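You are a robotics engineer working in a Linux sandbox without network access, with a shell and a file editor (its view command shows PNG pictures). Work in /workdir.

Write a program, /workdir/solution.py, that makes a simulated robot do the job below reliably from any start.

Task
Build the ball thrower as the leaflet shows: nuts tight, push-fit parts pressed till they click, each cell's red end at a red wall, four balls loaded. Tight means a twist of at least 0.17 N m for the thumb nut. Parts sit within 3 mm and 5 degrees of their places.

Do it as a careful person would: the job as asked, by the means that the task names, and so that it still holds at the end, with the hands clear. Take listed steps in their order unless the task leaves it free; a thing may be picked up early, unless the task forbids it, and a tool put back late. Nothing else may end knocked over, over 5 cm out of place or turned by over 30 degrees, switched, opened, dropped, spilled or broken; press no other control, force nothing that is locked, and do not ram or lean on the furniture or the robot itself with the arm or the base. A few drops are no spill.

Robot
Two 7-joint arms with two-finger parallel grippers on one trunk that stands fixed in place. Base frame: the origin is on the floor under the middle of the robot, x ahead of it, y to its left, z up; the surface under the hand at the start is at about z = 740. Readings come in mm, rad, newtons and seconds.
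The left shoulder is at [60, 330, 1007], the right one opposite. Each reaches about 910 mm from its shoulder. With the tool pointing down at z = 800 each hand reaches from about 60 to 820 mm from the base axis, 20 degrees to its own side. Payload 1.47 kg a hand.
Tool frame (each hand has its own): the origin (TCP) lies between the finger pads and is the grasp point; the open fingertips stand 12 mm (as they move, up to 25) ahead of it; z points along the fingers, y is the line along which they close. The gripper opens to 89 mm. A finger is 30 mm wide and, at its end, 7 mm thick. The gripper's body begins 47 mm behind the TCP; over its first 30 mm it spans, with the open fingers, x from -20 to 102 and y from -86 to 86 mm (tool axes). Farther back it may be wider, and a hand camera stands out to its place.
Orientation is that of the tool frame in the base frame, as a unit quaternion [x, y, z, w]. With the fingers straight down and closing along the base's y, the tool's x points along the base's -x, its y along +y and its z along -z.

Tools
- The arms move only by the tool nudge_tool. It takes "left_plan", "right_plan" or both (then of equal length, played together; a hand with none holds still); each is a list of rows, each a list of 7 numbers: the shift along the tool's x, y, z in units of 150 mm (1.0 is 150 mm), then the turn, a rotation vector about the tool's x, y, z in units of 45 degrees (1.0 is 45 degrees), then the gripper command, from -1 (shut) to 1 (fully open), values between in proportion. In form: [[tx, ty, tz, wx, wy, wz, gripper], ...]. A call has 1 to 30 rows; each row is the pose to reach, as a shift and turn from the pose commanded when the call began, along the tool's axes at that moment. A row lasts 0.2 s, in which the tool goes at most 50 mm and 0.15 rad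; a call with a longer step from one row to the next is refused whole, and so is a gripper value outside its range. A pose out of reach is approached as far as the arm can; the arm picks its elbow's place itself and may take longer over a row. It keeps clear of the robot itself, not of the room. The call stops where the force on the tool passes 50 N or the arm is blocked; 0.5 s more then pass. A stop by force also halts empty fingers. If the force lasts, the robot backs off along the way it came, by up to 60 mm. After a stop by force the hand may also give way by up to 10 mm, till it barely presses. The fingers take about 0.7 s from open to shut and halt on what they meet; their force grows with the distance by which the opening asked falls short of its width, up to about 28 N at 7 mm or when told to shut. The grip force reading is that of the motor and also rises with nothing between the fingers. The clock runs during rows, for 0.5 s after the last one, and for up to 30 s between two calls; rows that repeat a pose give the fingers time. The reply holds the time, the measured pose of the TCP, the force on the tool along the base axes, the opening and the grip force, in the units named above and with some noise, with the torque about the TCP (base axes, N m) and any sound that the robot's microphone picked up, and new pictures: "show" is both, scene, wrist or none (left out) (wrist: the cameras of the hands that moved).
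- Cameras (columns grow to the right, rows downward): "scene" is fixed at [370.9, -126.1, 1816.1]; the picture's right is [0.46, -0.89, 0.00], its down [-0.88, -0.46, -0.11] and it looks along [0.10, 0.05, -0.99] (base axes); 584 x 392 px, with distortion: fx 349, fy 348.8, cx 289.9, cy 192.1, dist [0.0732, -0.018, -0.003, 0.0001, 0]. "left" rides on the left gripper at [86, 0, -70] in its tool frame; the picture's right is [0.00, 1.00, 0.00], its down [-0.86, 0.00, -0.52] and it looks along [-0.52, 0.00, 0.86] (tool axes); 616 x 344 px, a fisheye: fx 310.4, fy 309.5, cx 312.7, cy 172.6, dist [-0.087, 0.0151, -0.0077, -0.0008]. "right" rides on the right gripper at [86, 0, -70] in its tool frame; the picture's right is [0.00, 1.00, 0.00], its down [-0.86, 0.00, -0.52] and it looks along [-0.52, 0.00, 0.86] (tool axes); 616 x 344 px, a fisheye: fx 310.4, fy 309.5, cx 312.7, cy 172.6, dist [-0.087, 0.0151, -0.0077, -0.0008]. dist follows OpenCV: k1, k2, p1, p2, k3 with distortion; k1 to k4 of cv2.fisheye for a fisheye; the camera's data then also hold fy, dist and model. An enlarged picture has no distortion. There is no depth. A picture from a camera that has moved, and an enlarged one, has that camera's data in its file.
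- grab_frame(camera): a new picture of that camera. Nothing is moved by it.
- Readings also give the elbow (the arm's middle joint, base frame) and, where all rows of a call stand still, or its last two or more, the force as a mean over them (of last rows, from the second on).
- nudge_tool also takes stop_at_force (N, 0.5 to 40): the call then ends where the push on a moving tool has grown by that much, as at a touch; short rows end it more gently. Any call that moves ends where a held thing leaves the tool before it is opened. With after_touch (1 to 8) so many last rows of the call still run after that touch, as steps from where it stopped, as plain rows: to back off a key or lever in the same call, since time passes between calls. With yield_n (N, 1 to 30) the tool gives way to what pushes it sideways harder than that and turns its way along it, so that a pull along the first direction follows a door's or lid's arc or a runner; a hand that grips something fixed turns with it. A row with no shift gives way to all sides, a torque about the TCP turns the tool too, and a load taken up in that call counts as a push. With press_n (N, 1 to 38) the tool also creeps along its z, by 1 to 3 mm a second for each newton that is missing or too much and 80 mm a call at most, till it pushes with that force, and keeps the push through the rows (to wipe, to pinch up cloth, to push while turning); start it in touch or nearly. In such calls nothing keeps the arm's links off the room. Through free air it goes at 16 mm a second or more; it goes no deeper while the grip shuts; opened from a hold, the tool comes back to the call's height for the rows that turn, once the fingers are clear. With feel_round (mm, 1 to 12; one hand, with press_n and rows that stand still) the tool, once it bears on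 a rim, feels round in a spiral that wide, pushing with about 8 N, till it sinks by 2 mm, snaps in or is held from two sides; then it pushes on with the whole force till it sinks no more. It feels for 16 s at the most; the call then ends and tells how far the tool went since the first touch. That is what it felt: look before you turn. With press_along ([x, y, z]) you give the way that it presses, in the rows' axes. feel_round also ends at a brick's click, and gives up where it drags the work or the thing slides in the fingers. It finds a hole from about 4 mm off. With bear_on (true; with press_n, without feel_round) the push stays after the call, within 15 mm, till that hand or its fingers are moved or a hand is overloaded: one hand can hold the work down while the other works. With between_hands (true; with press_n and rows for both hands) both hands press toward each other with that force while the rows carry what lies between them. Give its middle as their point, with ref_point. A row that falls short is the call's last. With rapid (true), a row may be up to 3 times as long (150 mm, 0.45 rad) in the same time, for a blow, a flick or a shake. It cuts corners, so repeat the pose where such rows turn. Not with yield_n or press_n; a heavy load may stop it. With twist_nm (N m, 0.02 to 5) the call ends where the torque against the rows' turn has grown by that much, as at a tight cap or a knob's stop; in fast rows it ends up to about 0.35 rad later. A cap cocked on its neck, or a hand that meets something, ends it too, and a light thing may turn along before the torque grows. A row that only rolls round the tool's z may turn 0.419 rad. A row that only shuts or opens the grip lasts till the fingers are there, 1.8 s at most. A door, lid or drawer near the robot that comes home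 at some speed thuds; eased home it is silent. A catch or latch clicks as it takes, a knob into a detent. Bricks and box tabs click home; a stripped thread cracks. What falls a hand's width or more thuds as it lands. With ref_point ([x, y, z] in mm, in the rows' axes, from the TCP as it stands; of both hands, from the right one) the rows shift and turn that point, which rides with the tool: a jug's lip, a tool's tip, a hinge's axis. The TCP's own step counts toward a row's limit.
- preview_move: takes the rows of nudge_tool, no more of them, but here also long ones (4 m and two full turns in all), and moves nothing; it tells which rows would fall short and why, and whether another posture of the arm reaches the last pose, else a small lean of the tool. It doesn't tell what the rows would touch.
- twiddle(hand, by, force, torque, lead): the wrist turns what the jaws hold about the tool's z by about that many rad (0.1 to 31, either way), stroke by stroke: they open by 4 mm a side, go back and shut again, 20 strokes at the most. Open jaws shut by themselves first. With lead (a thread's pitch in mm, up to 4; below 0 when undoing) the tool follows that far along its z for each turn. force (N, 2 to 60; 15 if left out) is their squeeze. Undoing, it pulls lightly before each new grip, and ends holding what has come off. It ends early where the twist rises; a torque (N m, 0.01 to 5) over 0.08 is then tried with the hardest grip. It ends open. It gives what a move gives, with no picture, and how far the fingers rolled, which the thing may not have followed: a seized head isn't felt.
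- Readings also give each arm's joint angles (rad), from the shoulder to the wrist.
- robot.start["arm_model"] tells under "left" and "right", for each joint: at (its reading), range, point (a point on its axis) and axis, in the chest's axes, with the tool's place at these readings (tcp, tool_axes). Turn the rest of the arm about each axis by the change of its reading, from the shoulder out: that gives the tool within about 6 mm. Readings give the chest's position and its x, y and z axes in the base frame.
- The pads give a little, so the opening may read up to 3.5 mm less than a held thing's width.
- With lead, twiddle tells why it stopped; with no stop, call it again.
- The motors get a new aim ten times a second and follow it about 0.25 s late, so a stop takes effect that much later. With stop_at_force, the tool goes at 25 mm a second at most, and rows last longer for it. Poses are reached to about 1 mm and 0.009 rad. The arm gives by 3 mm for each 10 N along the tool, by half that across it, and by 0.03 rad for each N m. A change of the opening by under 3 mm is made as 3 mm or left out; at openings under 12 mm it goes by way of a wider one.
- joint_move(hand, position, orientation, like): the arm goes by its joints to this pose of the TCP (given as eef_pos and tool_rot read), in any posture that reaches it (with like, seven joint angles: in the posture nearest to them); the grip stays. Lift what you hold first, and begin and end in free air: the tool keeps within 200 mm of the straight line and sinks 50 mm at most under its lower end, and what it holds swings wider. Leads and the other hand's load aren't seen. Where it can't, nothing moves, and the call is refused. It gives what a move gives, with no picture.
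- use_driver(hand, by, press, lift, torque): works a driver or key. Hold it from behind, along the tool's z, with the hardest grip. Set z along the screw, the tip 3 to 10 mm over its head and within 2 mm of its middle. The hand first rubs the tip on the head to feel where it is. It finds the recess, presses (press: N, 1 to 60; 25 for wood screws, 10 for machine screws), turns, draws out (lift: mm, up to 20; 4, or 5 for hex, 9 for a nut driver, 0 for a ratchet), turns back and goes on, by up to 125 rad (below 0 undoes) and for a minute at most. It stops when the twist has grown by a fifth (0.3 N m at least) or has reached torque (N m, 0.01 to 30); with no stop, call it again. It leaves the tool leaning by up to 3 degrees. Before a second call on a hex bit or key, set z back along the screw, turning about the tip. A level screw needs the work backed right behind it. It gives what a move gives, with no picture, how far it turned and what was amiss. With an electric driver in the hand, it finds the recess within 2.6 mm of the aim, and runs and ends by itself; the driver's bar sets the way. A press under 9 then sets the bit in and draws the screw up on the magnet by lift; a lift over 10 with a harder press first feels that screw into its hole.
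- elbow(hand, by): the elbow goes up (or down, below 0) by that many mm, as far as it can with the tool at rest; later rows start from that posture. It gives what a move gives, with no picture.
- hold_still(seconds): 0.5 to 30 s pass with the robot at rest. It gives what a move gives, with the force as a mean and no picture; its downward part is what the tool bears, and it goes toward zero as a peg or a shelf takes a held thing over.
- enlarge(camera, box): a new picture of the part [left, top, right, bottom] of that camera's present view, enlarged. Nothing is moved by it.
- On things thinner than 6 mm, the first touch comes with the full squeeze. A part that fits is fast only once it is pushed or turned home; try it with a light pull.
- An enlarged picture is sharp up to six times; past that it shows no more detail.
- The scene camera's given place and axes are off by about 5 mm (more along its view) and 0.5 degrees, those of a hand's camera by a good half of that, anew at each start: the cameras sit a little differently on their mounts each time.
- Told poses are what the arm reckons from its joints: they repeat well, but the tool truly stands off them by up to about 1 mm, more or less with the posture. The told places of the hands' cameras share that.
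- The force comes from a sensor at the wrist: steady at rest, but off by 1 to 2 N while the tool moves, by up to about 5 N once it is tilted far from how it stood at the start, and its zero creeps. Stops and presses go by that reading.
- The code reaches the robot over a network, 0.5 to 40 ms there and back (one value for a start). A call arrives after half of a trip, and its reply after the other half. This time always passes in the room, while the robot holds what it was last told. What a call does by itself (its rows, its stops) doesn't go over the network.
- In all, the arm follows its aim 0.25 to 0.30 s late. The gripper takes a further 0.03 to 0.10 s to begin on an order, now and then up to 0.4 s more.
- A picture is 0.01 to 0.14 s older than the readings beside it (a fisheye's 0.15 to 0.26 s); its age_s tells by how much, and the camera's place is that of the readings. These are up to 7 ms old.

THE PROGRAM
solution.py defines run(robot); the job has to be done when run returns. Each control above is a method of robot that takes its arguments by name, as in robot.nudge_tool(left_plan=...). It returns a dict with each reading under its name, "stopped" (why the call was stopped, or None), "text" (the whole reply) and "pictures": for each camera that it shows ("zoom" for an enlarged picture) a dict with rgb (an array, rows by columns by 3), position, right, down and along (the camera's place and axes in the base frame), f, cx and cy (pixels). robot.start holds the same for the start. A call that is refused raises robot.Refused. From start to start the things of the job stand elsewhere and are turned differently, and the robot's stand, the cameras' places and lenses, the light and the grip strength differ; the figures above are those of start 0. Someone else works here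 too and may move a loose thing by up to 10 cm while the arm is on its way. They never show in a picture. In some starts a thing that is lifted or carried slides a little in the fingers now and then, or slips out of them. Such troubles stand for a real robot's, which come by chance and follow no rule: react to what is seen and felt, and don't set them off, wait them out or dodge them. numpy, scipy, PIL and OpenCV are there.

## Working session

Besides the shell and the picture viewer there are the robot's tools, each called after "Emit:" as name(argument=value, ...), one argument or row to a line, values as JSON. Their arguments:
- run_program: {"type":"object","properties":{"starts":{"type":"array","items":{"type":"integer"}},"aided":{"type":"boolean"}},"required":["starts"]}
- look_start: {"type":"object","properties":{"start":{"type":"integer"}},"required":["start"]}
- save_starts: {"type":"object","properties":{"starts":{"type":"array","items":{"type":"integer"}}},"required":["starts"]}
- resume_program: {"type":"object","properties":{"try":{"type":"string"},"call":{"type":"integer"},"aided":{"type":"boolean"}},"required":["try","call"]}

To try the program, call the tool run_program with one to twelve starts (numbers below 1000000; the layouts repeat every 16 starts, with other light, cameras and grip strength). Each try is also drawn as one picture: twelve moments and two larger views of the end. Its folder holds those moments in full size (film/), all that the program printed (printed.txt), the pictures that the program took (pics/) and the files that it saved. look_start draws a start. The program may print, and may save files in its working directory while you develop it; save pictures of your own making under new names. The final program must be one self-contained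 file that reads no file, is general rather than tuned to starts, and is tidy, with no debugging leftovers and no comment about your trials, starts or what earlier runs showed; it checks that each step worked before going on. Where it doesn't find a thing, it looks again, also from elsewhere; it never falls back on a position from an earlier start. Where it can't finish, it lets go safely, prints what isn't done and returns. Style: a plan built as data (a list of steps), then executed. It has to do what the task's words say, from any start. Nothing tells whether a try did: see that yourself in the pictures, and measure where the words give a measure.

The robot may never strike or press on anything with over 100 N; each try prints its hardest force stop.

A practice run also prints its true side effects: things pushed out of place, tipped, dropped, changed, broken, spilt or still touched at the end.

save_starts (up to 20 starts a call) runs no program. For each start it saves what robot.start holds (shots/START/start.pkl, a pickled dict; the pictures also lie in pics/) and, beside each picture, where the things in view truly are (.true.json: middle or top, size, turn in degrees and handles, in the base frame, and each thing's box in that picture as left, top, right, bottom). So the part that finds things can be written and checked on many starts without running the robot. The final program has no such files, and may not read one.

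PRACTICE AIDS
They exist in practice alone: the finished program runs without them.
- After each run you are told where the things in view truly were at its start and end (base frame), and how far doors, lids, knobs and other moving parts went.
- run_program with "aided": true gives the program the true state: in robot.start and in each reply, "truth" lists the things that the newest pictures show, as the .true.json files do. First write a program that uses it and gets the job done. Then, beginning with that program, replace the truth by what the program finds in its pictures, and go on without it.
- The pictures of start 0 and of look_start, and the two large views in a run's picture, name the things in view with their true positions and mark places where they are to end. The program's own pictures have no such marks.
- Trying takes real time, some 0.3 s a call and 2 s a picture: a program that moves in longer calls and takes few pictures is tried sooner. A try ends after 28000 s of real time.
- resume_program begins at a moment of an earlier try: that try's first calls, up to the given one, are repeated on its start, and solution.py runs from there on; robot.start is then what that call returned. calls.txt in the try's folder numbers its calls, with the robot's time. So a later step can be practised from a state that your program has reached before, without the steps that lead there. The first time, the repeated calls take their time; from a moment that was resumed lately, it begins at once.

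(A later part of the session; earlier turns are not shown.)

```bash
cd /workdir; cat src/00_head.py src/10_geometry.py src/20_shape.py src/25_parts.py
```

```text
"""Builds the ball thrower as its leaflet shows."""
import functools
import itertools
from dataclasses import dataclass, field

import cv2
import numpy as np
from scipy.spatial.transform import Rotation


# ---------------------------------------------------------------- geometry

X, Y, Z = np.eye(3)


def unit(v):
    return v / (np.linalg.norm(v, axis=-1, keepdims=True) + 1e-12)


def dot(a, b):
    return (a * b).sum(-1)


def turn(axis, degrees):
    return Rotation.from_rotvec(np.asarray(axis, float) * np.radians(degrees)).as_matrix()


def angle_between(a, b):
    return np.degrees(np.arccos(np.clip(dot(unit(a), unit(b)), -1, 1)))


def wrap(degrees, period=360.0):
    return (degrees + period / 2) % period - period / 2


class Pose:
    """A frame, or an array of frames: its origin p (mm) and its axes, the columns of R."""

    def __init__(self, p=(0, 0, 0), R=np.eye(3)):
        self.p, self.R = np.array(p, float), np.array(R, float)

    @staticmethod
    def stack(poses):
        return Pose([pose.p for pose in poses], [pose.R for pose in poses])

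    def __getitem__(self, index):
        return Pose(self.p[index], self.R[index])

    def __mul__(self, other):
        return Pose((self.R @ other.p[..., None])[..., 0] + self.p, self.R @ other.R)

    def __call__(self, points):
        return np.asarray(points, float) @ self.R.T + self.p

    def inverse(self):
        return Pose(-self.R.T @ self.p, self.R.T)

    def shifted(self, by):
        return Pose(self.p + by, self.R)

    def raised(self, by):
        return self.shifted(by * Z)

    def changed(self, six, about):
        """Shifted by six[:3] and turned by six[3:] (rad) about a point, in the outer axes."""
        R = cv2.Rodrigues(np.asarray(six[3:], float))[0]
        return Pose(R @ (self.p - about) + about + six[:3], R @ self.R)

    def blend(self, other, share):
        spin = Rotation.from_matrix(self.R.T @ other.R).as_rotvec()
        return Pose(self.p + share * (other.p - self.p), self.R @ Rotation.from_rotvec(share * spin).as_matrix())

    def gap(self, other):
        """The distance (mm) and the angle (degrees) to another frame."""
        cosine = (np.trace(self.R.T @ other.R) - 1) / 2
        return float(np.linalg.norm(self.p - other.p)), float(np.degrees(np.arccos(np.clip(cosine, -1, 1))))

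    @property
    def heading(self):
        return float(np.degrees(np.arctan2(self.R[1, 0], self.R[0, 0])))


# ---------------------------------------------------------------- shapes

class Shape:
    """A part as boxes and turned bodies: its edges, its coloured skin and the room that it fills."""

    def __init__(self, step=2.0):
        self.step = step
        self.edges, self.skin, self.cones, self.boxes, self.tubes, self.balls = [], [], [], [], [], []

    def count(self, length, least=1):
        return max(least, int(length / self.step + 0.4137))

    def line(self, a, b):
        a, b = np.array(a, float), np.array(b, float)
        n = self.count(np.linalg.norm(b - a))
        points = a + np.outer((np.arange(n) + 0.5) / n, b - a)
        self.edges.append(np.hstack([points, np.tile(unit(b - a), (n, 1))]))
        return self

    def rectangle(self, x0, x1, y0, y1, z):
        corners = [(x0, y0, z), (x1, y0, z), (x1, y1, z), (x0, y1, z)]
        for a, b in zip(corners, corners[1:] + corners[:1]):
            self.line(a, b)
        return self

    def spokes(self, radius):
        n = self.count(2 * np.pi * radius, 12)
        a = (np.arange(n) + 0.5) * 2 * np.pi / n
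        return np.stack([np.cos(a), np.sin(a), 0 * a], 1)

    def circle(self, radius, z, at=(0, 0)):
        out = self.spokes(radius)
        self.edges.append(np.hstack([out * radius + [*at, z], np.cross(Z, out)]))
        return self

    def cover(self, points, normals, colour):
        self.skin.append((points, np.broadcast_to(normals, points.shape), colour))

    def box(self, x0, x1, y0, y1, z0, z1, colour, edges="tsb"):
        """edges: which of the top, side and bottom edges can be seen."""
        low, high = np.array([x0, y0, z0], float), np.array([x1, y1, z1], float)
        if "t" in edges:
            self.rectangle(x0, x1, y0, y1, z1)
        if "b" in edges:
            self.rectangle(x0, x1, y0, y1, z0)
        if "s" in edges:
            for x, y in itertools.product((x0, x1), (y0, y1)):
                self.line((x, y, z0), (x, y, z1))
        ticks = []
        for a, b in zip(low, high):
            n = self.count(b - a)
            ticks.append(a + (b - a) * (np.arange(n) + 0.5) / n)
        for axis, (sign, level) in itertools.product(range(3), ((-1, low), (1, high))):
            face = [[level[i]] if i == axis else ticks[i] for i in range(3)]
            self.cover(np.stack(np.meshgrid(*face), -1).reshape(-1, 3), sign * np.eye(3)[axis], colour)
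        self.boxes.append((low, high))
        return self

    def pocket(self, x0, x1, y0, y1, z0, z1, wall, colour):
        """Four walls round a hollow."""
        self.box(x0, x0 + wall, y0, y1, z0, z1, colour, "").box(x1 - wall, x1, y0, y1, z0, z1, colour, "")
        self.box(x0, x1, y0, y0 + wall, z0, z1, colour, "").box(x0, x1, y1 - wall, y1, z0, z1, colour, "")
        for x, y in itertools.product((x0, x1), (y0, y1)):
            self.line((x, y, z0), (x, y, z1))
        return self.rectangle(x0, x1, y0, y1, z0).rectangle(x0, x1, y0, y1, z1)

    def lathe(self, outline, colour, at=(0, 0), bore=0.0, rims=None, clear=False):
        """A turned body. outline: (radius, z) from the bottom up; rims: which of its corners show as edges."""
        outline, centre = np.array(outline, float), np.array([*at, 0.0])
        for i in range(len(outline)) if rims is None else rims:
            self.circle(*outline[i], at)
        path = np.vstack([(bore, outline[0, 1]), outline, (bore, outline[-1, 1])])
        for a, b in zip(path, path[1:]):
            n = self.count(np.linalg.norm(b - a))
            nr, nz = unit(np.array([b[1] - a[1], a[0] - b[0]]))
            for radius, z in a + np.outer((np.arange(n) + 0.5) / n, b - a):
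                out = self.spokes(radius)
                self.cover(centre + out * radius + z * Z, out * nr + nz * Z, colour)
                if b[1] - a[1] > 1.6:
                    self.cones.append((*at, z, radius, (b[0] - a[0]) / (b[1] - a[1])))
        for a, b in zip(outline, outline[1:]):
            cuts = np.linspace(a, b, int(abs(b[0] - a[0]) / 1.5) + 2)
            for (r0, z0), (r1, z1) in zip(cuts, cuts[1:]):
                self.tubes.append((*at, z0, z1, min(r0, r1), bore, clear))
        return self

    def sphere(self, radius, colour):
        a = np.linspace(0.1, np.pi - 0.1, 13)
        self.lathe(np.stack([radius * np.sin(a), -radius * np.cos(a)], 1), colour, rims=())
        self.cones = []
        self.balls.append(radius)
        return self

    def done(self):
        self.edges = np.vstack(self.edges) if self.edges else np.zeros((0, 6))
        self.cones = np.array(self.cones).reshape(-1, 5)
        self.points = np.vstack([s[0] for s in self.skin])
        self.normals = np.vstack([s[1] for s in self.skin])
        self.colours = np.concatenate([np.full(len(s[0]), s[2]) for s in self.skin])
        self.boxes, self.tubes = np.array(self.boxes).reshape(-1, 2, 3), np.array(self.tubes).reshape(-1, 7)
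        self.low, self.high = self.points.min(0), self.points.max(0)
        self.middle, self.radius = (self.low + self.high) / 2, np.linalg.norm(self.high - self.low) / 2
        return self

    def corners(self, margin=0.0):
        return np.array(list(itertools.product(*zip(self.low - margin, self.high + margin))))

    def distance(self, points):
        """How far each of the points (in the shape's frame) is from the solid; below 0 inside it."""
        q = points[:, None]
        x, y, z0, z1, radius, bore, _ = self.tubes.T
        r = np.hypot(q[..., 0] - x, q[..., 1] - y)
        off_tubes = np.stack([np.maximum(r - radius, np.where(bore > 0, bore - r, -radius)),
                              np.maximum(z0 - q[..., 2], q[..., 2] - z1)], -1)
        off_boxes = np.maximum(self.boxes[:, 0] - q, q - self.boxes[:, 1])
        return np.hstack([np.linalg.norm(np.maximum(off, 0), axis=-1) + np.minimum(off.max(-1), 0)
                          for off in (off_tubes, off_boxes)]).min(1)

    def hides(self, points, eye, play=0.15):
        """Which of the points (in the shape's frame) it hides from the eye."""
        q, way = points[:, None], (eye - points)[:, None] + 1e-9
        a, b = (self.boxes[:, 0] + play - q) / way, (self.boxes[:, 1] - play - q) / way
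        gone = (np.maximum(np.minimum(a, b).max(-1), 0) < np.minimum(np.maximum(a, b).min(-1), 1)).any(1)
        x, y, z0, z1, radius, bore, clear = self.tubes.T
        a, b = (z0 + play / 3 - q[..., 2]) / way[..., 2], (z1 - play / 3 - q[..., 2]) / way[..., 2]
        first, last = np.maximum(np.minimum(a, b), 0), np.minimum(np.maximum(a, b), 1)
        dx, dy, wx, wy = q[..., 0] - x, q[..., 1] - y, way[..., 0], way[..., 1]
        closest = np.clip(-(dx * wx + dy * wy) / (wx * wx + wy * wy), first, last)
        least, r0, r1 = (np.hypot(dx + t * wx, dy + t * wy) for t in (closest, first, last))
        return gone | ((first < last) & (least < radius - play) & (np.maximum(r0, r1) > bore + play) & (clear == 0)).any(1)

    def outline(self, eye):
        """Points and tangents of the edges and of the round bodies' contours, and which of them exist."""
        found, real = [self.edges], [np.ones(len(self.edges), bool)]
        x, y, z, radius, slope = self.cones.T
        cosine = (radius + slope * (eye[2] - z)) / (np.hypot(eye[0] - x, eye[1] - y) + 1e-6)
        for side in (-1, 1):
            a = np.arctan2(eye[1] - y, eye[0] - x) + side * np.arccos(np.clip(cosine, -1, 1))
            out = np.stack([np.cos(a), np.sin(a), 0 * a], 1)
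            found.append(np.hstack([self.cones[:, :3] + out * radius[:, None], unit(out * slope[:, None] + Z)]))
            real.append(abs(cosine) < 0.98)
        for radius in self.balls:
            far, way = np.linalg.norm(eye), unit(eye)
            across = unit(np.cross(way, [0.6, 0.8, 0.0]))
            out = self.spokes(radius) @ np.array([across, np.cross(way, across), way])
            ring = way * radius ** 2 / far + out * radius * np.sqrt(1 - (radius / far) ** 2)
            found.append(np.hstack([ring, np.cross(way, out)]))
            real.append(np.ones(len(out), bool))
        found = np.vstack(found)
        return found[:, :3], found[:, 3:], np.concatenate(real)


class Assembly:
    """A shape with others fixed to it, as far as pictures go: it has the edges of all, and the skin of the first."""

    def __init__(self, shape, fixed):
        self.members = [(shape, Pose()), *fixed]
        self.middle, self.points, self.normals, self.colours = shape.middle, shape.points, shape.normals, shape.colours

    def hides(self, points, eye):
        return hidden(points, eye, self.members)

    def outline(self, eye):
        found = []
        for shape, pose in self.members:
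            points, tangents, real = shape.outline(pose.inverse()(eye))
            found.append((pose(points), tangents @ pose.R.T, real))
        return [np.concatenate(each) for each in zip(*found)]


class Squashed:
    """A soft shape as it looks when it is squashed to a share of its width along one direction."""

    def __init__(self, shape, along, share):
        self.shape, self.middle = shape, shape.middle
        self.scale = np.eye(3) + (share - 1) * np.outer(along, along)

    def restored(self, points):
        return (points - self.middle) @ np.linalg.inv(self.scale) + self.middle

    def hides(self, points, eye):
        return self.shape.hides(self.restored(points), self.restored(eye))

    def outline(self, eye):
        points, tangents, real = self.shape.outline(self.restored(eye))
        return (points - self.middle) @ self.scale + self.middle, unit(tangents @ self.scale), real


def hidden(points, eye, solids):
    """Which points the solids, pairs of a shape and its pose, hide from the eye."""
    gone = np.zeros(len(points), bool)
    for shape, pose in solids:
        back = pose.inverse()
        gone[~gone] = shape.hides(back(points[~gone]), back(eye))
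    return gone


def clearance(points, solids, enough=8.0):
    """The least distance from the points to the solids."""
    least = enough
    for shape, pose in solids:
        local = pose.inverse()(points)
        near = local[((local > shape.low - least) & (local < shape.high + least)).all(1)]
        if len(near):
            least = min(least, shape.distance(near).min())
    return least


# ---------------------------------------------------------------- the kit's shapes (mm)
# Each has its origin under its middle. The base's x runs along the clamp plate, its y to the back.

ANY, WOOD, GREY, DARK, WHITE, RED, ORANGE, YELLOW, LIME, TEAL, BLUE, MAT = range(12)
DECK = 18.0     # the top of the base, over the mat
TABLE = 740.0   # the top of the table, over the floor


def base_shape():
    s = Shape(2.5).box(-119.3, 119.3, -84.5, 84.5, 3, DECK, WOOD, "t")
    for side in (-1, 1):
        cup = (side * 47.5, -50)
        s.lathe([(16, DECK), (16, 29.2)], GREY, cup, bore=12.6).circle(13.7, 29.2, cup).circle(12.6, DECK, cup)
        s.lathe([(2.9, DECK), (2.9, 63.9), (2, 65.1)], ANY, (side * 96, -50), rims=(2,))
    s.pocket(-18.45, 18.45, -12.45, 24.45, DECK, 26.55, 3.2, GREY).rectangle(-15.25, 15.25, -9.25, 21.25, DECK)
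    s.pocket(-14.25, 14.25, 52.5, 70.55, DECK, 51.5, 2.5, GREY).rectangle(-12.7, 12.7, 54, 69, 51.5)
    s.box(57.3, 98.7, 48.2, 54.2, DECK, 23.85, DARK).box(54.85, 101.15, 21.8, 27.8, DECK, 23.85, DARK)
    for y in (16, 56):
        s.box(-114, -42, y - 12, y + 12, DECK, 19.55, DARK, "tb")
        s.box(-114.1, -111.2, y - 9, y + 9, 19.55, 36.8, DARK, "ts").box(-44.7, -41.9, y - 9, y + 9, 19.55, 36.8, RED, "ts")
        for x, (a, b) in itertools.product((-102, -54), ((-12, -9.6), (9.6, 12))):
            s.box(x - 3, x + 3, y + a, y + b, 19.55, 30.8, DARK, "ts")
    return s.done()


def motor_shape():
    s = Shape(1.5).lathe([(12.1, 0), (12.1, 4.8)], DARK).lathe([(12.1, 4.8), (12.1, 30.3), (11.3, 31)], ANY, rims=(1, 2))
    s.lathe([(5.5, 31), (5.5, 49.6), (4.2, 50.8)], YELLOW, rims=(0, 1))
    return s.lathe([(4, 50.8), (4, 65.8), (2.8, 67)], YELLOW, rims=(1, 2)).done()


def spacer_shape():
    return Shape(1.2).lathe([(7.5, 0), (7.5, 31.2)], DARK, bore=3.3).circle(4.55, 31.2).circle(4.55, 0).done()


def plate_shape():
    s = Shape(2.5).box(-109, 109, -21, 21, 0.3, 4.7, WHITE)
    for side, z in itertools.product((-1, 1), (0.3, 4.7)):
        s.circle(6.8, z, (side * 47.5, 0)).circle(3.8, z, (side * 96, 0))
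    return s.done()


def nut_shape():
    s = Shape(1.2).lathe([(7.5, 0), (7.5, 4.7)], ANY, bore=3.2, rims=(0,))
    return s.lathe([(12.5, 4.7), (12.5, 14.75)], RED, bore=3.2).circle(3.3, 14.75).done()


def wheel_shape():
    s = Shape(2).lathe([(25.8, 0), (28, 2.7), (28, 18.9), (25.8, 21.6)], DARK, bore=20.8, rims=(1, 2, 3))
    s.lathe([(20.8, 0), (20.8, 21.6)], YELLOW, bore=4.2)
    return s.circle(19.35, 21.6).circle(8, 21.8).circle(5.45, 21.8).done()


def cell_shape():
    """Its z runs along it, from its middle to the red end."""
    s = Shape(1.5).lathe([(8.6, -32.1), (9.15, -31.55), (9.15, 21)], TEAL, rims=(0, 2)).circle(5.05, -32.3)
    return s.lathe([(9.15, 21), (9.15, 31.55), (8.6, 32.1)], RED, rims=(1,)).done()


def pegs_shape():
    """The pegs that keep a cell from rolling on the mat; x runs along the cell."""
    s = Shape()
    for x, y in itertools.product((-22, 22), (-10, 10)):
        s.box(x - 3, x + 3, y - 3, y + 3, 0, 5.5, DARK, "")
    return s.done()


def board_shape():
    s = Shape(1.5).box(-23, 23, -15, 15, 8.2, 9.6, RED)
    s.box(-19.1, 19.1, 11.8, 14.5, 0, 8.2, DARK, "sb").box(-21.55, 21.55, -14.5, -11.8, 0, 8.2, DARK, "sb")
    s.box(-22, -8, -14, 14, 9.6, 21.6, DARK).box(3.55, 16.45, -6.45, 6.45, 9.6, 17.6, ANY)
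    return s.lathe([(3, 17.6), (3, 29.4), (2, 30.4)], ANY, (10, 0), rims=(1, 2)).done()


def knob_shape():
    return Shape(1.2).lathe([(9.55, 0), (9.55, 15.9), (8.4, 17)], WHITE).circle(3.3, 0).done()


def servo_shape():
    s = Shape(1.2).box(-11.5, 11.5, -6, 6, 0, 22, BLUE)
    s.box(-16, -11.5, -6, 6, 16, 17.8, BLUE).box(11.5, 16, -6, 6, 16, 17.8, BLUE)
    s.lathe([(5.8, 22), (5.8, 26.2)], BLUE, (-5.5, 0)).lathe([(3.5, 26.2), (3.5, 30.7)], WHITE, (-5.5, 0))
    return s.box(-2.5, 18.5, -2.5, 2.5, 29.2, 30.6, WHITE, "t").done()


def feeder_shape():
    s = Shape(2.5).box(-15, 15, -15, 15, 0, 36.5, ORANGE, "sb").box(-25, 25, -28, 24.8, 36.5, 39, ORANGE)
    s.box(-25, -21.6, -18, 24.8, 39, 83.4, ORANGE, "ts").box(21.6, 25, -18, 24.8, 39, 83.4, ORANGE, "ts")
    s.box(-21.6, 21.6, 21.8, 24.8, 39, 50.2, ORANGE, "t").box(-21.6, 21.6, 21.8, 24.8, 64, 83.4, ORANGE, "tb")
    s.lathe([(26.95, 83.4), (26.95, 89.4)], ORANGE, bore=21.3, rims=(0,))
    return s.lathe([(26.95, 89.4), (26.95, 99.4)], ORANGE, bore=23.9, rims=(1,)).circle(25.4, 99.4).circle(23.9, 89.4).done()


def tube_shape():
    s = Shape(2.5).lathe([(23.55, 0), (23.55, 99.5)], ANY, bore=21.3, rims=(0,), clear=True)
    return s.lathe([(24.4, 99.5), (28.95, 119.5)], BLUE, bore=21.3).circle(21.1, 99.5).circle(26.65, 119.5).done()


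def ball_shape():
    """Its origin is its middle."""
    return Shape(2).sphere(20, LIME).done()


def finger_reach(opening):
    """How far the fingertips stand ahead of the TCP at that opening."""
    return np.sqrt(55 ** 2 - (opening / 2 - 8.9) ** 2) - 30


@functools.lru_cache(maxsize=None)
def hand_shape(opening, whole=True):
    """The gripper in the tool frame: its fingers, and if whole also the links, the body and the camera."""
    s, tip, half = Shape(3 if whole else 1.2), finger_reach(opening), opening / 2
    knee = 86 - 0.36 * (89 - opening)
    for side in (-1, 1):
        def piece(width, y0, y1, z0, z1):
            s.box(-width, width, *sorted((side * y0, side * y1)), z0, z1, DARK, "")

        piece(15.6, half + 0.1, half + 6.5, tip - 37, tip - 0.6)
        piece(8, half + 6.5, half + 13.5, tip - 37, tip - 8)
        piece(13, half + 3, half + 18, tip - 60, tip - 37)
        if whole:
            piece(10, half + 18, half + 27, tip - 70, tip - 47)
            piece(10, half + 27, half + 37, tip - 75, tip - 55)
            piece(8, 40, knee, tip - 90, tip - 62)
        s.line((-15, side * half, tip - 33), (-15, side * half, tip - 3))
        s.line((-13, side * half, tip - 0.6), (13, side * half, tip - 0.6))
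        for y in (1.85, 6.6):
            s.line((16.45, side * (half + y), tip - 35), (16.45, side * (half + y), tip - 4))
        s.line((15.3, side * (half + 2), tip - 0.45), (15.3, side * (half + 6.4), tip - 0.45))
    if whole:
        s.step = 6
        s.box(-21, 31, -51, 51, -80, -45, WHITE, "").box(-55, 38, -51, 51, -160, -78, WHITE, "")
        s.box(73, 111, -16, 16, -100, -61, DARK, "").box(38, 80, -7, 7, -125, -88, DARK, "")
    return s.done()
```

```bash
cd /workdir; cat src/27_kinds.py src/55_moves.py
```

```text
@dataclass(frozen=True)
class Grip:
    """The pads close on the point along one of the part's axes, width apart; their tips pass it by one of depths."""
    width: float
    point: tuple
    depths: tuple
    axis: str = "y"


@dataclass(eq=False)
class Kind:
    """A kind of part. Its first grip is the one to fit it with; the others serve to shift it or stand it up."""
    name: str
    shape: Shape
    colour: int
    usual: float               # the share of its edges that a good picture bears out
    grips: tuple = ()
    period: float = 0          # the turn about its z after which it looks the same; 0 if it is round
    reversible: bool = False   # whether it looks the same upside down

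    @property
    def upright(self):
        """How it is turned in the thrower, against the base."""
        return turn(Y, 90) if self is CELL else np.eye(3)

    @property
    def coloured(self):
        """The middle of the skin that has its main colour."""
        return self.shape.points[self.shape.colours == self.colour].mean(0)

    def tilt(self, R):
        """How far that turn tips it from how it is in the thrower (degrees)."""
        tilt = abs(angle_between(R[2], Z) - angle_between(self.upright[2], Z))
        return 0.0 if self is BALL else min(tilt, 180 - tilt) if self.reversible else tilt

    def likenesses(self, pose):
        """The poses in which it looks as it does at this one; of a round part, those in which its y is about level."""
        spins = np.arange(0, 360, self.period or 15)
        if not self.period and abs(pose.R[2, 2]) < 0.99:
            spins = spins + np.degrees(np.arctan2(pose.R[2, 1], pose.R[2, 0]))
        poses = [pose * Pose(R=turn(Z, spin)) for spin in spins]
        poses = [each for each in poses if self.period or abs(each.R[2, 1]) < 0.25]
        return poses + [each * self.reversal for each in poses if self.reversible]

    @property
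    def reversal(self):
        return Pose(2 * self.shape.middle * Z, turn(X, 180))

    def nearest(self, pose, other):
        """Of the poses in which it looks as it does at pose, the one nearest to the other."""
        if self.reversible and pose.R[:, 2] @ other.R[:, 2] < 0:
            pose = pose * self.reversal
        R = pose.R.T @ other.R
        spin = np.degrees(np.arctan2(R[1, 0] - R[0, 1], R[0, 0] + R[1, 1]))
        return pose * Pose(R=R if self is BALL else turn(Z, spin - wrap(spin, self.period) if self.period else spin))


PEGS = pegs_shape()
BASE = Kind("base", base_shape(), WOOD, 0.52, period=360)
PLATE = Kind("clamp plate", plate_shape(), WHITE, 0.7,
             (Grip(42, (0, 0, 2.5), (7, 4, 1.2)), Grip(42, (25, 0, 2.5), (4, 1.2)), Grip(42, (60, 0, 2.5), (4, 1.2))), 180, True)
FEEDER = Kind("feeder", feeder_shape(), ORANGE, 0.6,
              (Grip(54, (0, 0, 91), (10, 6)), Grip(54, (0, 0, 91), (10, 6), "x"), Grip(50, (0, 3, 60), (10, 0), "x"),
               Grip(30, (0, 0, 18), (10, 3)), Grip(30, (0, 0, 18), (10, 3), "x")), 360)
TUBE = Kind("tube", tube_shape(), BLUE, 0.68,
            (Grip(58, (0, 0, 117.5), (14, 10, 6)), Grip(47, (0, 0, 75), (10, 6)), Grip(47, (0, 0, 50), (10, 6)),
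             Grip(47, (0, 0, 25), (10, 6))))
WHEEL = Kind("flywheel", wheel_shape(), YELLOW, 0.5,
             (Grip(56, (0, 0, 10.8), (7.5, 4, 1, -3)), Grip(21.6, (0, 0, 10.8), (-6, -14), "z")), reversible=True)
BALL = Kind("ball", ball_shape(), LIME, 0.7, (Grip(40, (0, 0, 0), (8, 5)),))
CELL = Kind("cell", cell_shape(), TEAL, 0.7,
            (Grip(18.3, (0, 0, 0), (6, 3, 1.5)), Grip(18.3, (0, 0, 15), (6, 3)), Grip(18.3, (0, 0, -15), (6, 3)),
             Grip(18.3, (0, 0, 30), (6, 3)), Grip(18.3, (0, 0, -30), (6, 3)), Grip(64.2, (0, 0, 0), (5, 1), "z")))
BOARD = Kind("control board", board_shape(), RED, 0.5, (Grip(30, (0, 0, 9), (2,)), Grip(46, (0, 0, 9), (6, 3), "x"),
                                                        Grip(30, (0, 0, 9), (6, -4))), 360)
MOTOR = Kind("motor", motor_shape(), YELLOW, 0.52,
             (Grip(24, (0, 0, 22), (8, 5, 2)), Grip(24, (0, 0, 10), (5, 2)), Grip(11, (0, 0, 44), (6, 3)),
              Grip(67, (0, 0, 33.5), (6, 3), "z")))
SERVO = Kind("servo", servo_shape(), BLUE, 0.55,
             (Grip(12, (-2, 0, 21), (3.5, 1)), Grip(12, (0, 0, 13), (5, 1, -3)), Grip(32, (0, 0, 17), (5, 1, -3), "x"),
              Grip(23, (0, 0, 6), (2, -2), "x"), Grip(30.7, (-5.5, 0, 15.3), (4, 1), "z")), 360)
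NUT = Kind("thumb nut", nut_shape(), RED, 0.65,
           (Grip(25, (0, 0, 9.7), (6, 3, 1, -1)), Grip(14.75, (0, 0, 7.4), (5, 0), "z")))
KNOB = Kind("knob", knob_shape(), WHITE, 0.5,
            (Grip(19.1, (0, 0, 11), (6, 3, 0)), Grip(19.1, (0, 0, 7), (3, 0, -2)), Grip(17, (0, 0, 8.5), (5, 1), "z")))
SPACER = Kind("spacer", spacer_shape(), DARK, 0.66,
              (Grip(15, (0, 0, 22), (10, 5, 2)), Grip(15, (0, 0, 15.6), (5, 2)), Grip(15, (0, 0, 29), (5, 2)),
               Grip(31.2, (0, 0, 15.6), (5, 1), "z")), reversible=True)
KINDS = (BASE, PLATE, FEEDER, TUBE, WHEEL, BALL, CELL, BOARD, MOTOR, SERVO, NUT, KNOB, SPACER)  # the largest first


# ---------------------------------------------------------------- the leaflet

@dataclass(eq=False)
class Step:
    """One part to fit, and its place on the base."""
    name: str
    kind: Kind
    place: tuple
    finish: str          # how it gets home: it rests, is screwed, is pushed in the grip, is pressed by the fingertips, or drops
    entry: float = 0     # how far over its place it first meets its seat
    inside: float = 15   # below this height it has found its way in
    top: tuple = ()      # where fingertips can press on it: x and z from its place, and how far apart they are
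    fall: float = 0      # how far over its place it is let go

    @property
    def seat(self):
        return Pose(self.place, self.kind.upright)

    @property
    def handover(self):
        return self.seat.raised(self.fall)


TIGHT = 0.28   # N m, with some to spare over what the thumb nuts need

PLAN = [
    Step("left motor", MOTOR, (-47.5, -50, DECK), "rest", 12, 3),
    Step("right motor", MOTOR, (47.5, -50, DECK), "rest", 12, 3),
    Step("left spacer", SPACER, (-96, -50, DECK), "rest", 47, 3),
    Step("right spacer", SPACER, (96, -50, DECK), "rest", 47, 3),
    Step("clamp plate", PLATE, (0, -50, 49), "rest", 36, 2.5),
    Step("left thumb nut", NUT, (-96, -50, 54), "screw", 11, 8.3),
    Step("right thumb nut", NUT, (96, -50, 54), "screw", 11, 8.3),
    Step("left flywheel", WHEEL, (-47.5, -50, 67), "push", 18, 8, (0, 21.6, 36)),
    Step("right flywheel", WHEEL, (47.5, -50, 67), "push", 18, 8, (0, 21.6, 36)),
    Step("front cell", CELL, (-78, 16, 29), "push", 17, 7.5, (0, 9.2, 0)),
    Step("back cell", CELL, (-78, 56, 29), "push", 17, 7.5, (0, 9.2, 0)),
    Step("control board", BOARD, (78, 38, DECK), "push", 6, 3.5, (10, 30.4, 0)),
    Step("knob", KNOB, (88, 38, 36.5), "push", 12, 6, (0, 17, 0)),
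    Step("servo", SERVO, (0, 61.5, 44.8), "push", 7.5, 4, (-2, 30.7, 0)),
    Step("feeder", FEEDER, (0, 6, DECK), "press", 9, 5, (0, 99.4, 43)),
    Step("tube", TUBE, (0, 6, 107.9), "press", 10, 6, (0, 119.5, 46)),
    Step("first ball", BALL, (0, 6, 77), "drop", fall=162),
    Step("second ball", BALL, (0, 6, 117), "drop", fall=122),
    Step("third ball", BALL, (0, 6, 157), "drop", fall=82),
    Step("fourth ball", BALL, (0, 6, 197), "drop", fall=42),
]


# ---------------------------------------------------------------- choosing poses and ways for the hands

def cheapest(costs, surcharge, tries=24):
    """The least cost and its index, once surcharge(index) is added; that is worked out only where it matters."""
    best = (np.inf, None)
    for place in np.argsort(costs, axis=None)[:tries]:
        index = np.unravel_index(place, costs.shape)
        if costs[index] >= best[0]:
            break
        best = min(best, (costs[index] + surcharge(index), index), key=lambda option: option[0])
    return best


@functools.lru_cache(maxsize=None)
def holds(kind, count):
    """The ways to hold a part by its first grips: the tool's poses in its frame, their widths and their costs."""
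    found, frames = [], {"x": turn(Z, 90), "y": np.eye(3), "z": turn(X, 90)}
    for (order, grip), flip, pitch, aside in itertools.product(
            enumerate(kind.grips[:count]), (0, 180), range(-180, 180, 10), (0, -5, 5, -9, 9)):
        R = frames[grip.axis] @ down(flip, pitch)
        for rank, depth in enumerate(grip.depths if kind.period == 360 or grip.axis == "z" or not flip else ()):
            pose = Pose(grip.point + R @ [aside, 0, depth - finger_reach(grip.width)], R)
            if clearance(pose(hand_shape(round(grip.width + 3)).points), [(kind.shape, Pose())], 1) > 0.5:
                found.append((pose, grip.width, 0.5 * order + 0.8 * rank + abs(aside) / 8))
    poses, widths, costs = zip(*found)
    return Pose.stack(poses), np.array(widths), np.array(costs)


@dataclass
class Grasp:
    """A way to carry a part from the pose source to the pose target; hold is the tool's pose in the part's frame."""
    cost: float = np.inf
    arm: Arm = None
    hold: Pose = None
    width: float = 0
    opening: float = 0    # of the fingers on their way to it
    source: Pose = None
    target: Pose = None

    @property
    def lean(self):
        """How far the tool leans at the target (degrees)."""
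        return angle_between((self.target * self.hold).R[:, 2], -Z)


class Planner:
    def __init__(self, bench, arms):
        self.bench, self.arms = bench, arms

    def crowding(self, tool, openings, solids, held=None):
        """How tight the room is for the hand on its way down to that pose; infinite if it would touch something.

        held: the solid that it grips there, which the open fingers have to pass.
        """
        bench, hands = self.bench, [tool(hand_shape(round(opening)).points) for opening in openings]
        if held and clearance(np.vstack([hands[-1][::2] + rise * Z for rise in (7, 15, 30, 50)]), [held], 1) < 0.5:
            return np.inf
        points = np.vstack(hands)
        near_leaflet = max(0, bench.into_leaflet(points[::5]).max())
        points = points[points[:, 2] < bench.level + 250]
        room = clearance(np.vstack([points, points[::3] + 20 * Z, points[::3] + 45 * Z]), solids)
        return np.inf if room < 0.6 or near_leaflet > 50 else 3 / room - 3 / 8 + near_leaflet / 8

    def effort(self, arm, tools, widths, rise, floor, slack=0):
        """What it costs the arm to stand at these poses and that far above them, with the fingers widths apart.

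        Where the fingertips would reach under the floor, by slack at most, the part has to be let go from higher up.
        """
        height, (nod, roll, dip) = tools.p[..., 2] - floor, np.moveaxis(tools.R[..., 2, :], -1, 0)
        tips = height + dip * (finger_reach(widths) - 0.6) - 15.6 * abs(nod) - (widths / 2 + 6) * abs(roll)
        body = height + np.minimum(111 * nod - 61 * dip - 16 * abs(roll), -55 * nod - 78 * dip - 51 * abs(roll))
        possible = (dip < -0.48) & (abs(roll) < 0.3) & (tips > 0.6 - slack) & (body > 6 + np.minimum(tips, 0))
        strain = np.full(dip.shape, np.inf)
        strain[possible] = np.maximum(arm.strain(tools[possible]), arm.strain(tools[possible].raised(rise)))
        return strain + np.degrees(np.arccos(np.clip(-dip, -1, 1))) / 15 + 5 * abs(roll) + np.maximum(0, -tips) / 2

    def grasp(self, part, poses, targets, step=None, afterwards=None):
        """The best way to take the part from one of these poses to one of the targets; afterwards: what each costs later on.

        With a step, the target is its seat; else they are places on the mat.
        """
        if not (poses and targets):
            return Grasp()
        kind, level, solids = part.kind, self.bench.level, self.bench.obstacles(part)
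        hold, widths, own = holds(kind, 1 if step else None)
        sources = Pose.stack([each for pose in poses for each in kind.likenesses(Pose(pose.p) if kind is BALL else pose)])
        tools = sources[None] * hold[:, None]
        floor = min(level, poses[0](kind.shape.points)[:, 2].min() + 1.5)
        picks = np.array([self.effort(arm, tools, widths[:, None], 45, floor) for arm in self.arms])
        for missed in part.missed:
            alike = (abs(tools.R[..., 1] @ missed.R[:, 1]) > 0.85) & (tools.R[..., 2] @ missed.R[:, 2] > 0.93)
            picks += 4 * alike * np.maximum(0, 1 - np.linalg.norm(tools.p - missed.p, axis=-1) / 30)
        usable = np.isfinite(picks).any((0, 2))
        hold, widths, own, picks = hold[usable], widths[usable], own[usable], picks[:, usable]
        ends = [kind.likenesses(target) for target in targets]
        later = 0 if afterwards is None else np.repeat(afterwards, [len(each) for each in ends])
        ends, rise = Pose.stack(sum(ends, [])), step.entry + 12 if step else 20
        tools = ends[None] * hold[:, None]
        puts = np.array([self.effort(arm, tools, widths[:, None], rise, level, 6) for arm in self.arms]) + later
        least, chosen = own + picks.min(-1) + puts.min(-1), {}

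        @functools.lru_cache(maxsize=None)
        def tightness(poses, k, way, gaps):
            return self.crowding(poses[k] * hold[way], widths[way] + (0, gaps), solids, (kind.shape, poses[k]))

        def surcharge(index):
            for gaps, extra in ((14, 0), (7, 2)):
                pick, source = cheapest(picks[index], lambda k: tightness(sources, k, index[1], gaps))
                if source is not None:
                    put, end = cheapest(puts[index], lambda k: tightness(ends, k, index[1], 8))
                    chosen[index] = source, end, gaps
                    return own[index[1]] + extra + pick + put - least[index]
            return np.inf

        cost, index = cheapest(least, surcharge, 400)
        if index is None:
            return Grasp()
        (source, end, gaps), width = chosen[index], widths[index[1]]
        return Grasp(cost, self.arms[index[0]], hold[index[1]], width, width + gaps, sources[source], ends[end])

    def ease(self, part, pose, grasp):
        """What it would cost to take the part at that pose in the way of the grasp."""
        tools, solids = Pose.stack(part.kind.likenesses(pose)) * grasp.hold, self.bench.solids(part)
        return cheapest(self.effort(grasp.arm, tools, grasp.width, 45, self.bench.level),
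                        lambda k: self.crowding(tools[k], (grasp.width + 14,), solids), 4)[0]

    def relay(self, part, step, seat, direct):
        """A grasp that sets the part down on the mat, in the place and the way up that leave the least to do.

        It works back from the seat: first the way up that the part has there, then those that are a quarter turn from it.
        """
        kind, spots, goals, costs = part.kind, self.bench.free_spots(part), [], []
        for R in sorted(rests(kind), key=kind.tilt):
            if kind.tilt(R) > kind.tilt(part.pose.R) + (1 if direct.arm else 45):
                break
            yaws = range(0, 360, 30) if kind.period or abs(R[2, 2]) < 0.9 else [0]
            places = [resting(kind.shape, turn(Z, yaw) @ R, spot, self.bench.level) for spot in spots for yaw in yaws]
            onward = self.grasp(part, places, goals, None, costs) if goals else self.grasp(part, places, [seat], step)
            if not goals and direct.arm and not (onward.arm and onward.lean + 15 <= direct.lean):
                break
            if onward.arm:
                eased = [(place, self.ease(part, place, onward) + onward.cost) for place in places]
                places, later = map(list, zip(*[(onward.source, onward.cost + 9)] + [e for e in eased if e[1] < np.inf]))
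                grasp = self.grasp(part, [part.pose], places, None, later)
                if grasp.arm:
                    return grasp
                goals, costs = goals + places, costs + later
        return Grasp()

    def next_move(self, step, patient):
        """The part to take for that step, the grasp, and whether that brings it to its seat.

        If patient, it would rather be set down and taken afresh than be fitted with a leaning hand.
        """
        seat = self.bench.base.pose * step.handover
        parts = sorted(self.bench.those("loose", kind=step.kind), key=lambda part: step.kind.tilt(part.pose.R))
        parts = [part for part in parts if self.bench.over_base(part.middle)] or parts
        part, direct = min(((part, self.grasp(part, [part.pose], [seat], step)) for part in parts),
                           key=lambda option: option[1].cost)
        if not direct.arm or patient and direct.lean > 15 and step.kind is not BALL:
            relay = self.relay(part, step, seat, direct)
            if relay.arm:
                return part, relay, False
        return part, direct, True

    def drag(self, part):
        """An arm, a pose in which its shut fingertips touch the part's top, and a shift toward more room."""
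        points, solids = part.pose(part.kind.shape.points), self.bench.solids(part)
        top = points[points[:, 2] > points[:, 2].max() - 1].mean(0)
        shifts = [turn(Z, yaw) @ (25, 0, 0) for yaw in range(0, 360, 20)]
        room = [clearance(points[::3] + shift + 6 * Z, solids) + clearance(top[None] + shift, solids, 50) / 10
                - max(0, self.bench.off_mat(top + shift) + 30) / 5 for shift in shifts]
        shift = shifts[np.argsort(room)[-1 - len(part.missed) % 5]]
        tools = Pose.stack([Pose(top + finger_reach(0) * Z, down(yaw)) for yaw in range(0, 360, 15)])
        return *self.stand(tools, 0, solids, costs=2 - 2 * abs(tools.R[..., 0] @ unit(shift))), shift

    def stand(self, tools, opening, solids, arms=None, costs=0.0):
        """The best arm and the best of the poses for a hand to stand at."""
        arms = arms or self.arms
        efforts = np.array([arm.strain(tools) + costs for arm in arms])
        _, index = cheapest(efforts, lambda index: self.crowding(tools[index[1:]], (opening,), solids), 60)
        if index is None:
            raise Trouble("neither hand can get there")
        return arms[index[0]], tools[index[1:]]

    def viewpoint(self, point, distance, avoid=(), arms=None, along=None):
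        """An arm and a pose from which its camera sees the point well, from another side than the cameras to avoid."""
        sight = CAMERA.p + distance * np.array([-0.326, 0, 0.946])
        turns = [down(yaw, pitch) for yaw in range(0, 360, 15) for pitch in (-30, -15, 0, 15, 30)]
        tools = Pose.stack([Pose(point - R @ sight, R) for R in turns])
        rays = unit(tools.R @ (sight - CAMERA.p))
        costs = angle_between(rays, -Z) / 40 if along is None else angle_between(rays, along) / 8
        costs = costs + angle_between(tools.R[..., 2], -Z) / 40
        for eye in avoid:
            costs = costs + np.maximum(0, 30 - angle_between(rays, point - eye)) / 10
        return self.stand(tools, FULL_OPENING, self.bench.solids(), arms, costs)

    def fingertips(self, part, arms=None):
        """An arm and a pose in which its fingertips touch the part where it can be pressed."""
        x, z, gap = part.step.top
        point = self.bench.base.pose(np.add(part.step.place, (x, 0, z + self.bench.misfit(part, part.step)[1])))
        turns = [down(yaw, pitch) for yaw in range(0, 360, 15) for pitch in (0, -10, 10, -20, 20, -30, 30)]
        tools = Pose.stack([Pose(point - R @ (-14 * np.sign(R[2, 0].round(3)), 0, finger_reach(gap) - 0.6), R) for R in turns])
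        return self.stand(tools, gap, self.bench.solids(part), arms, angle_between(tools.R[..., 2], -Z) / 5)

    def route(self, arm, goal, load=None):
        """Corners of a way up, over everything and down to the goal. load: a held shape and its pose in the tool's frame.

        A load is carried low, and if the arm can it is turned last; an empty hand gives the loose things a wide berth,
        since they may have been moved.
        """
        start, body = arm.aim, hand_shape(round(arm.opening)).points[::5]
        if load:
            body = np.vstack([body, load[1](load[0].points[::7])])
        way = [start, *arm.sweep(start, goal)]
        if load and start.gap(goal)[1] > 25:
            straight = Pose(np.linspace(start.p, goal.p, 12) + 60 * Z, [start.R] * 12)
            if arm.strain(straight).max() < 6 and abs(np.diff(arm.posture(straight)[2])).max() < 30:
                way = [start, Pose(goal.p, start.R), *(Pose(goal.p, corner.R) for corner in way[1:])]
        counts = [int(max(np.divide(a.gap(b), (25, 15)))) + 1 for a, b in zip(way, way[1:])]
        way = [start] + [a.blend(b, (k + 1) / count) for a, b, count in zip(way, way[1:], counts) for k in range(count)]
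        bodies = np.array([pose(body) for pose in way])
        places = Pose.stack(way).p
        least = places[:, 2] + (self.bench.skyline(bodies, 28 if load else 124) + 17 - bodies[..., 2]).max(1)
        kept = [0, -1] if load else slice(None)
        least[kept] = np.maximum(least, places[:, 2])[kept]
        apart = np.linalg.norm(places[:, None, :2] - places[:, :2], axis=-1)
        heights = (least - (1.5 if load else 0.5) * apart).max(1)
        way = [pose.raised(height - pose.p[2]) for pose, height in zip(way, heights)]
        rise = way[:1] * 2 if heights[0] > start.p[2] + 1 else []
        fall = [way[-1], goal] if heights[-1] > goal.p[2] + 1 else []
        return rise + way[1:] + fall
```

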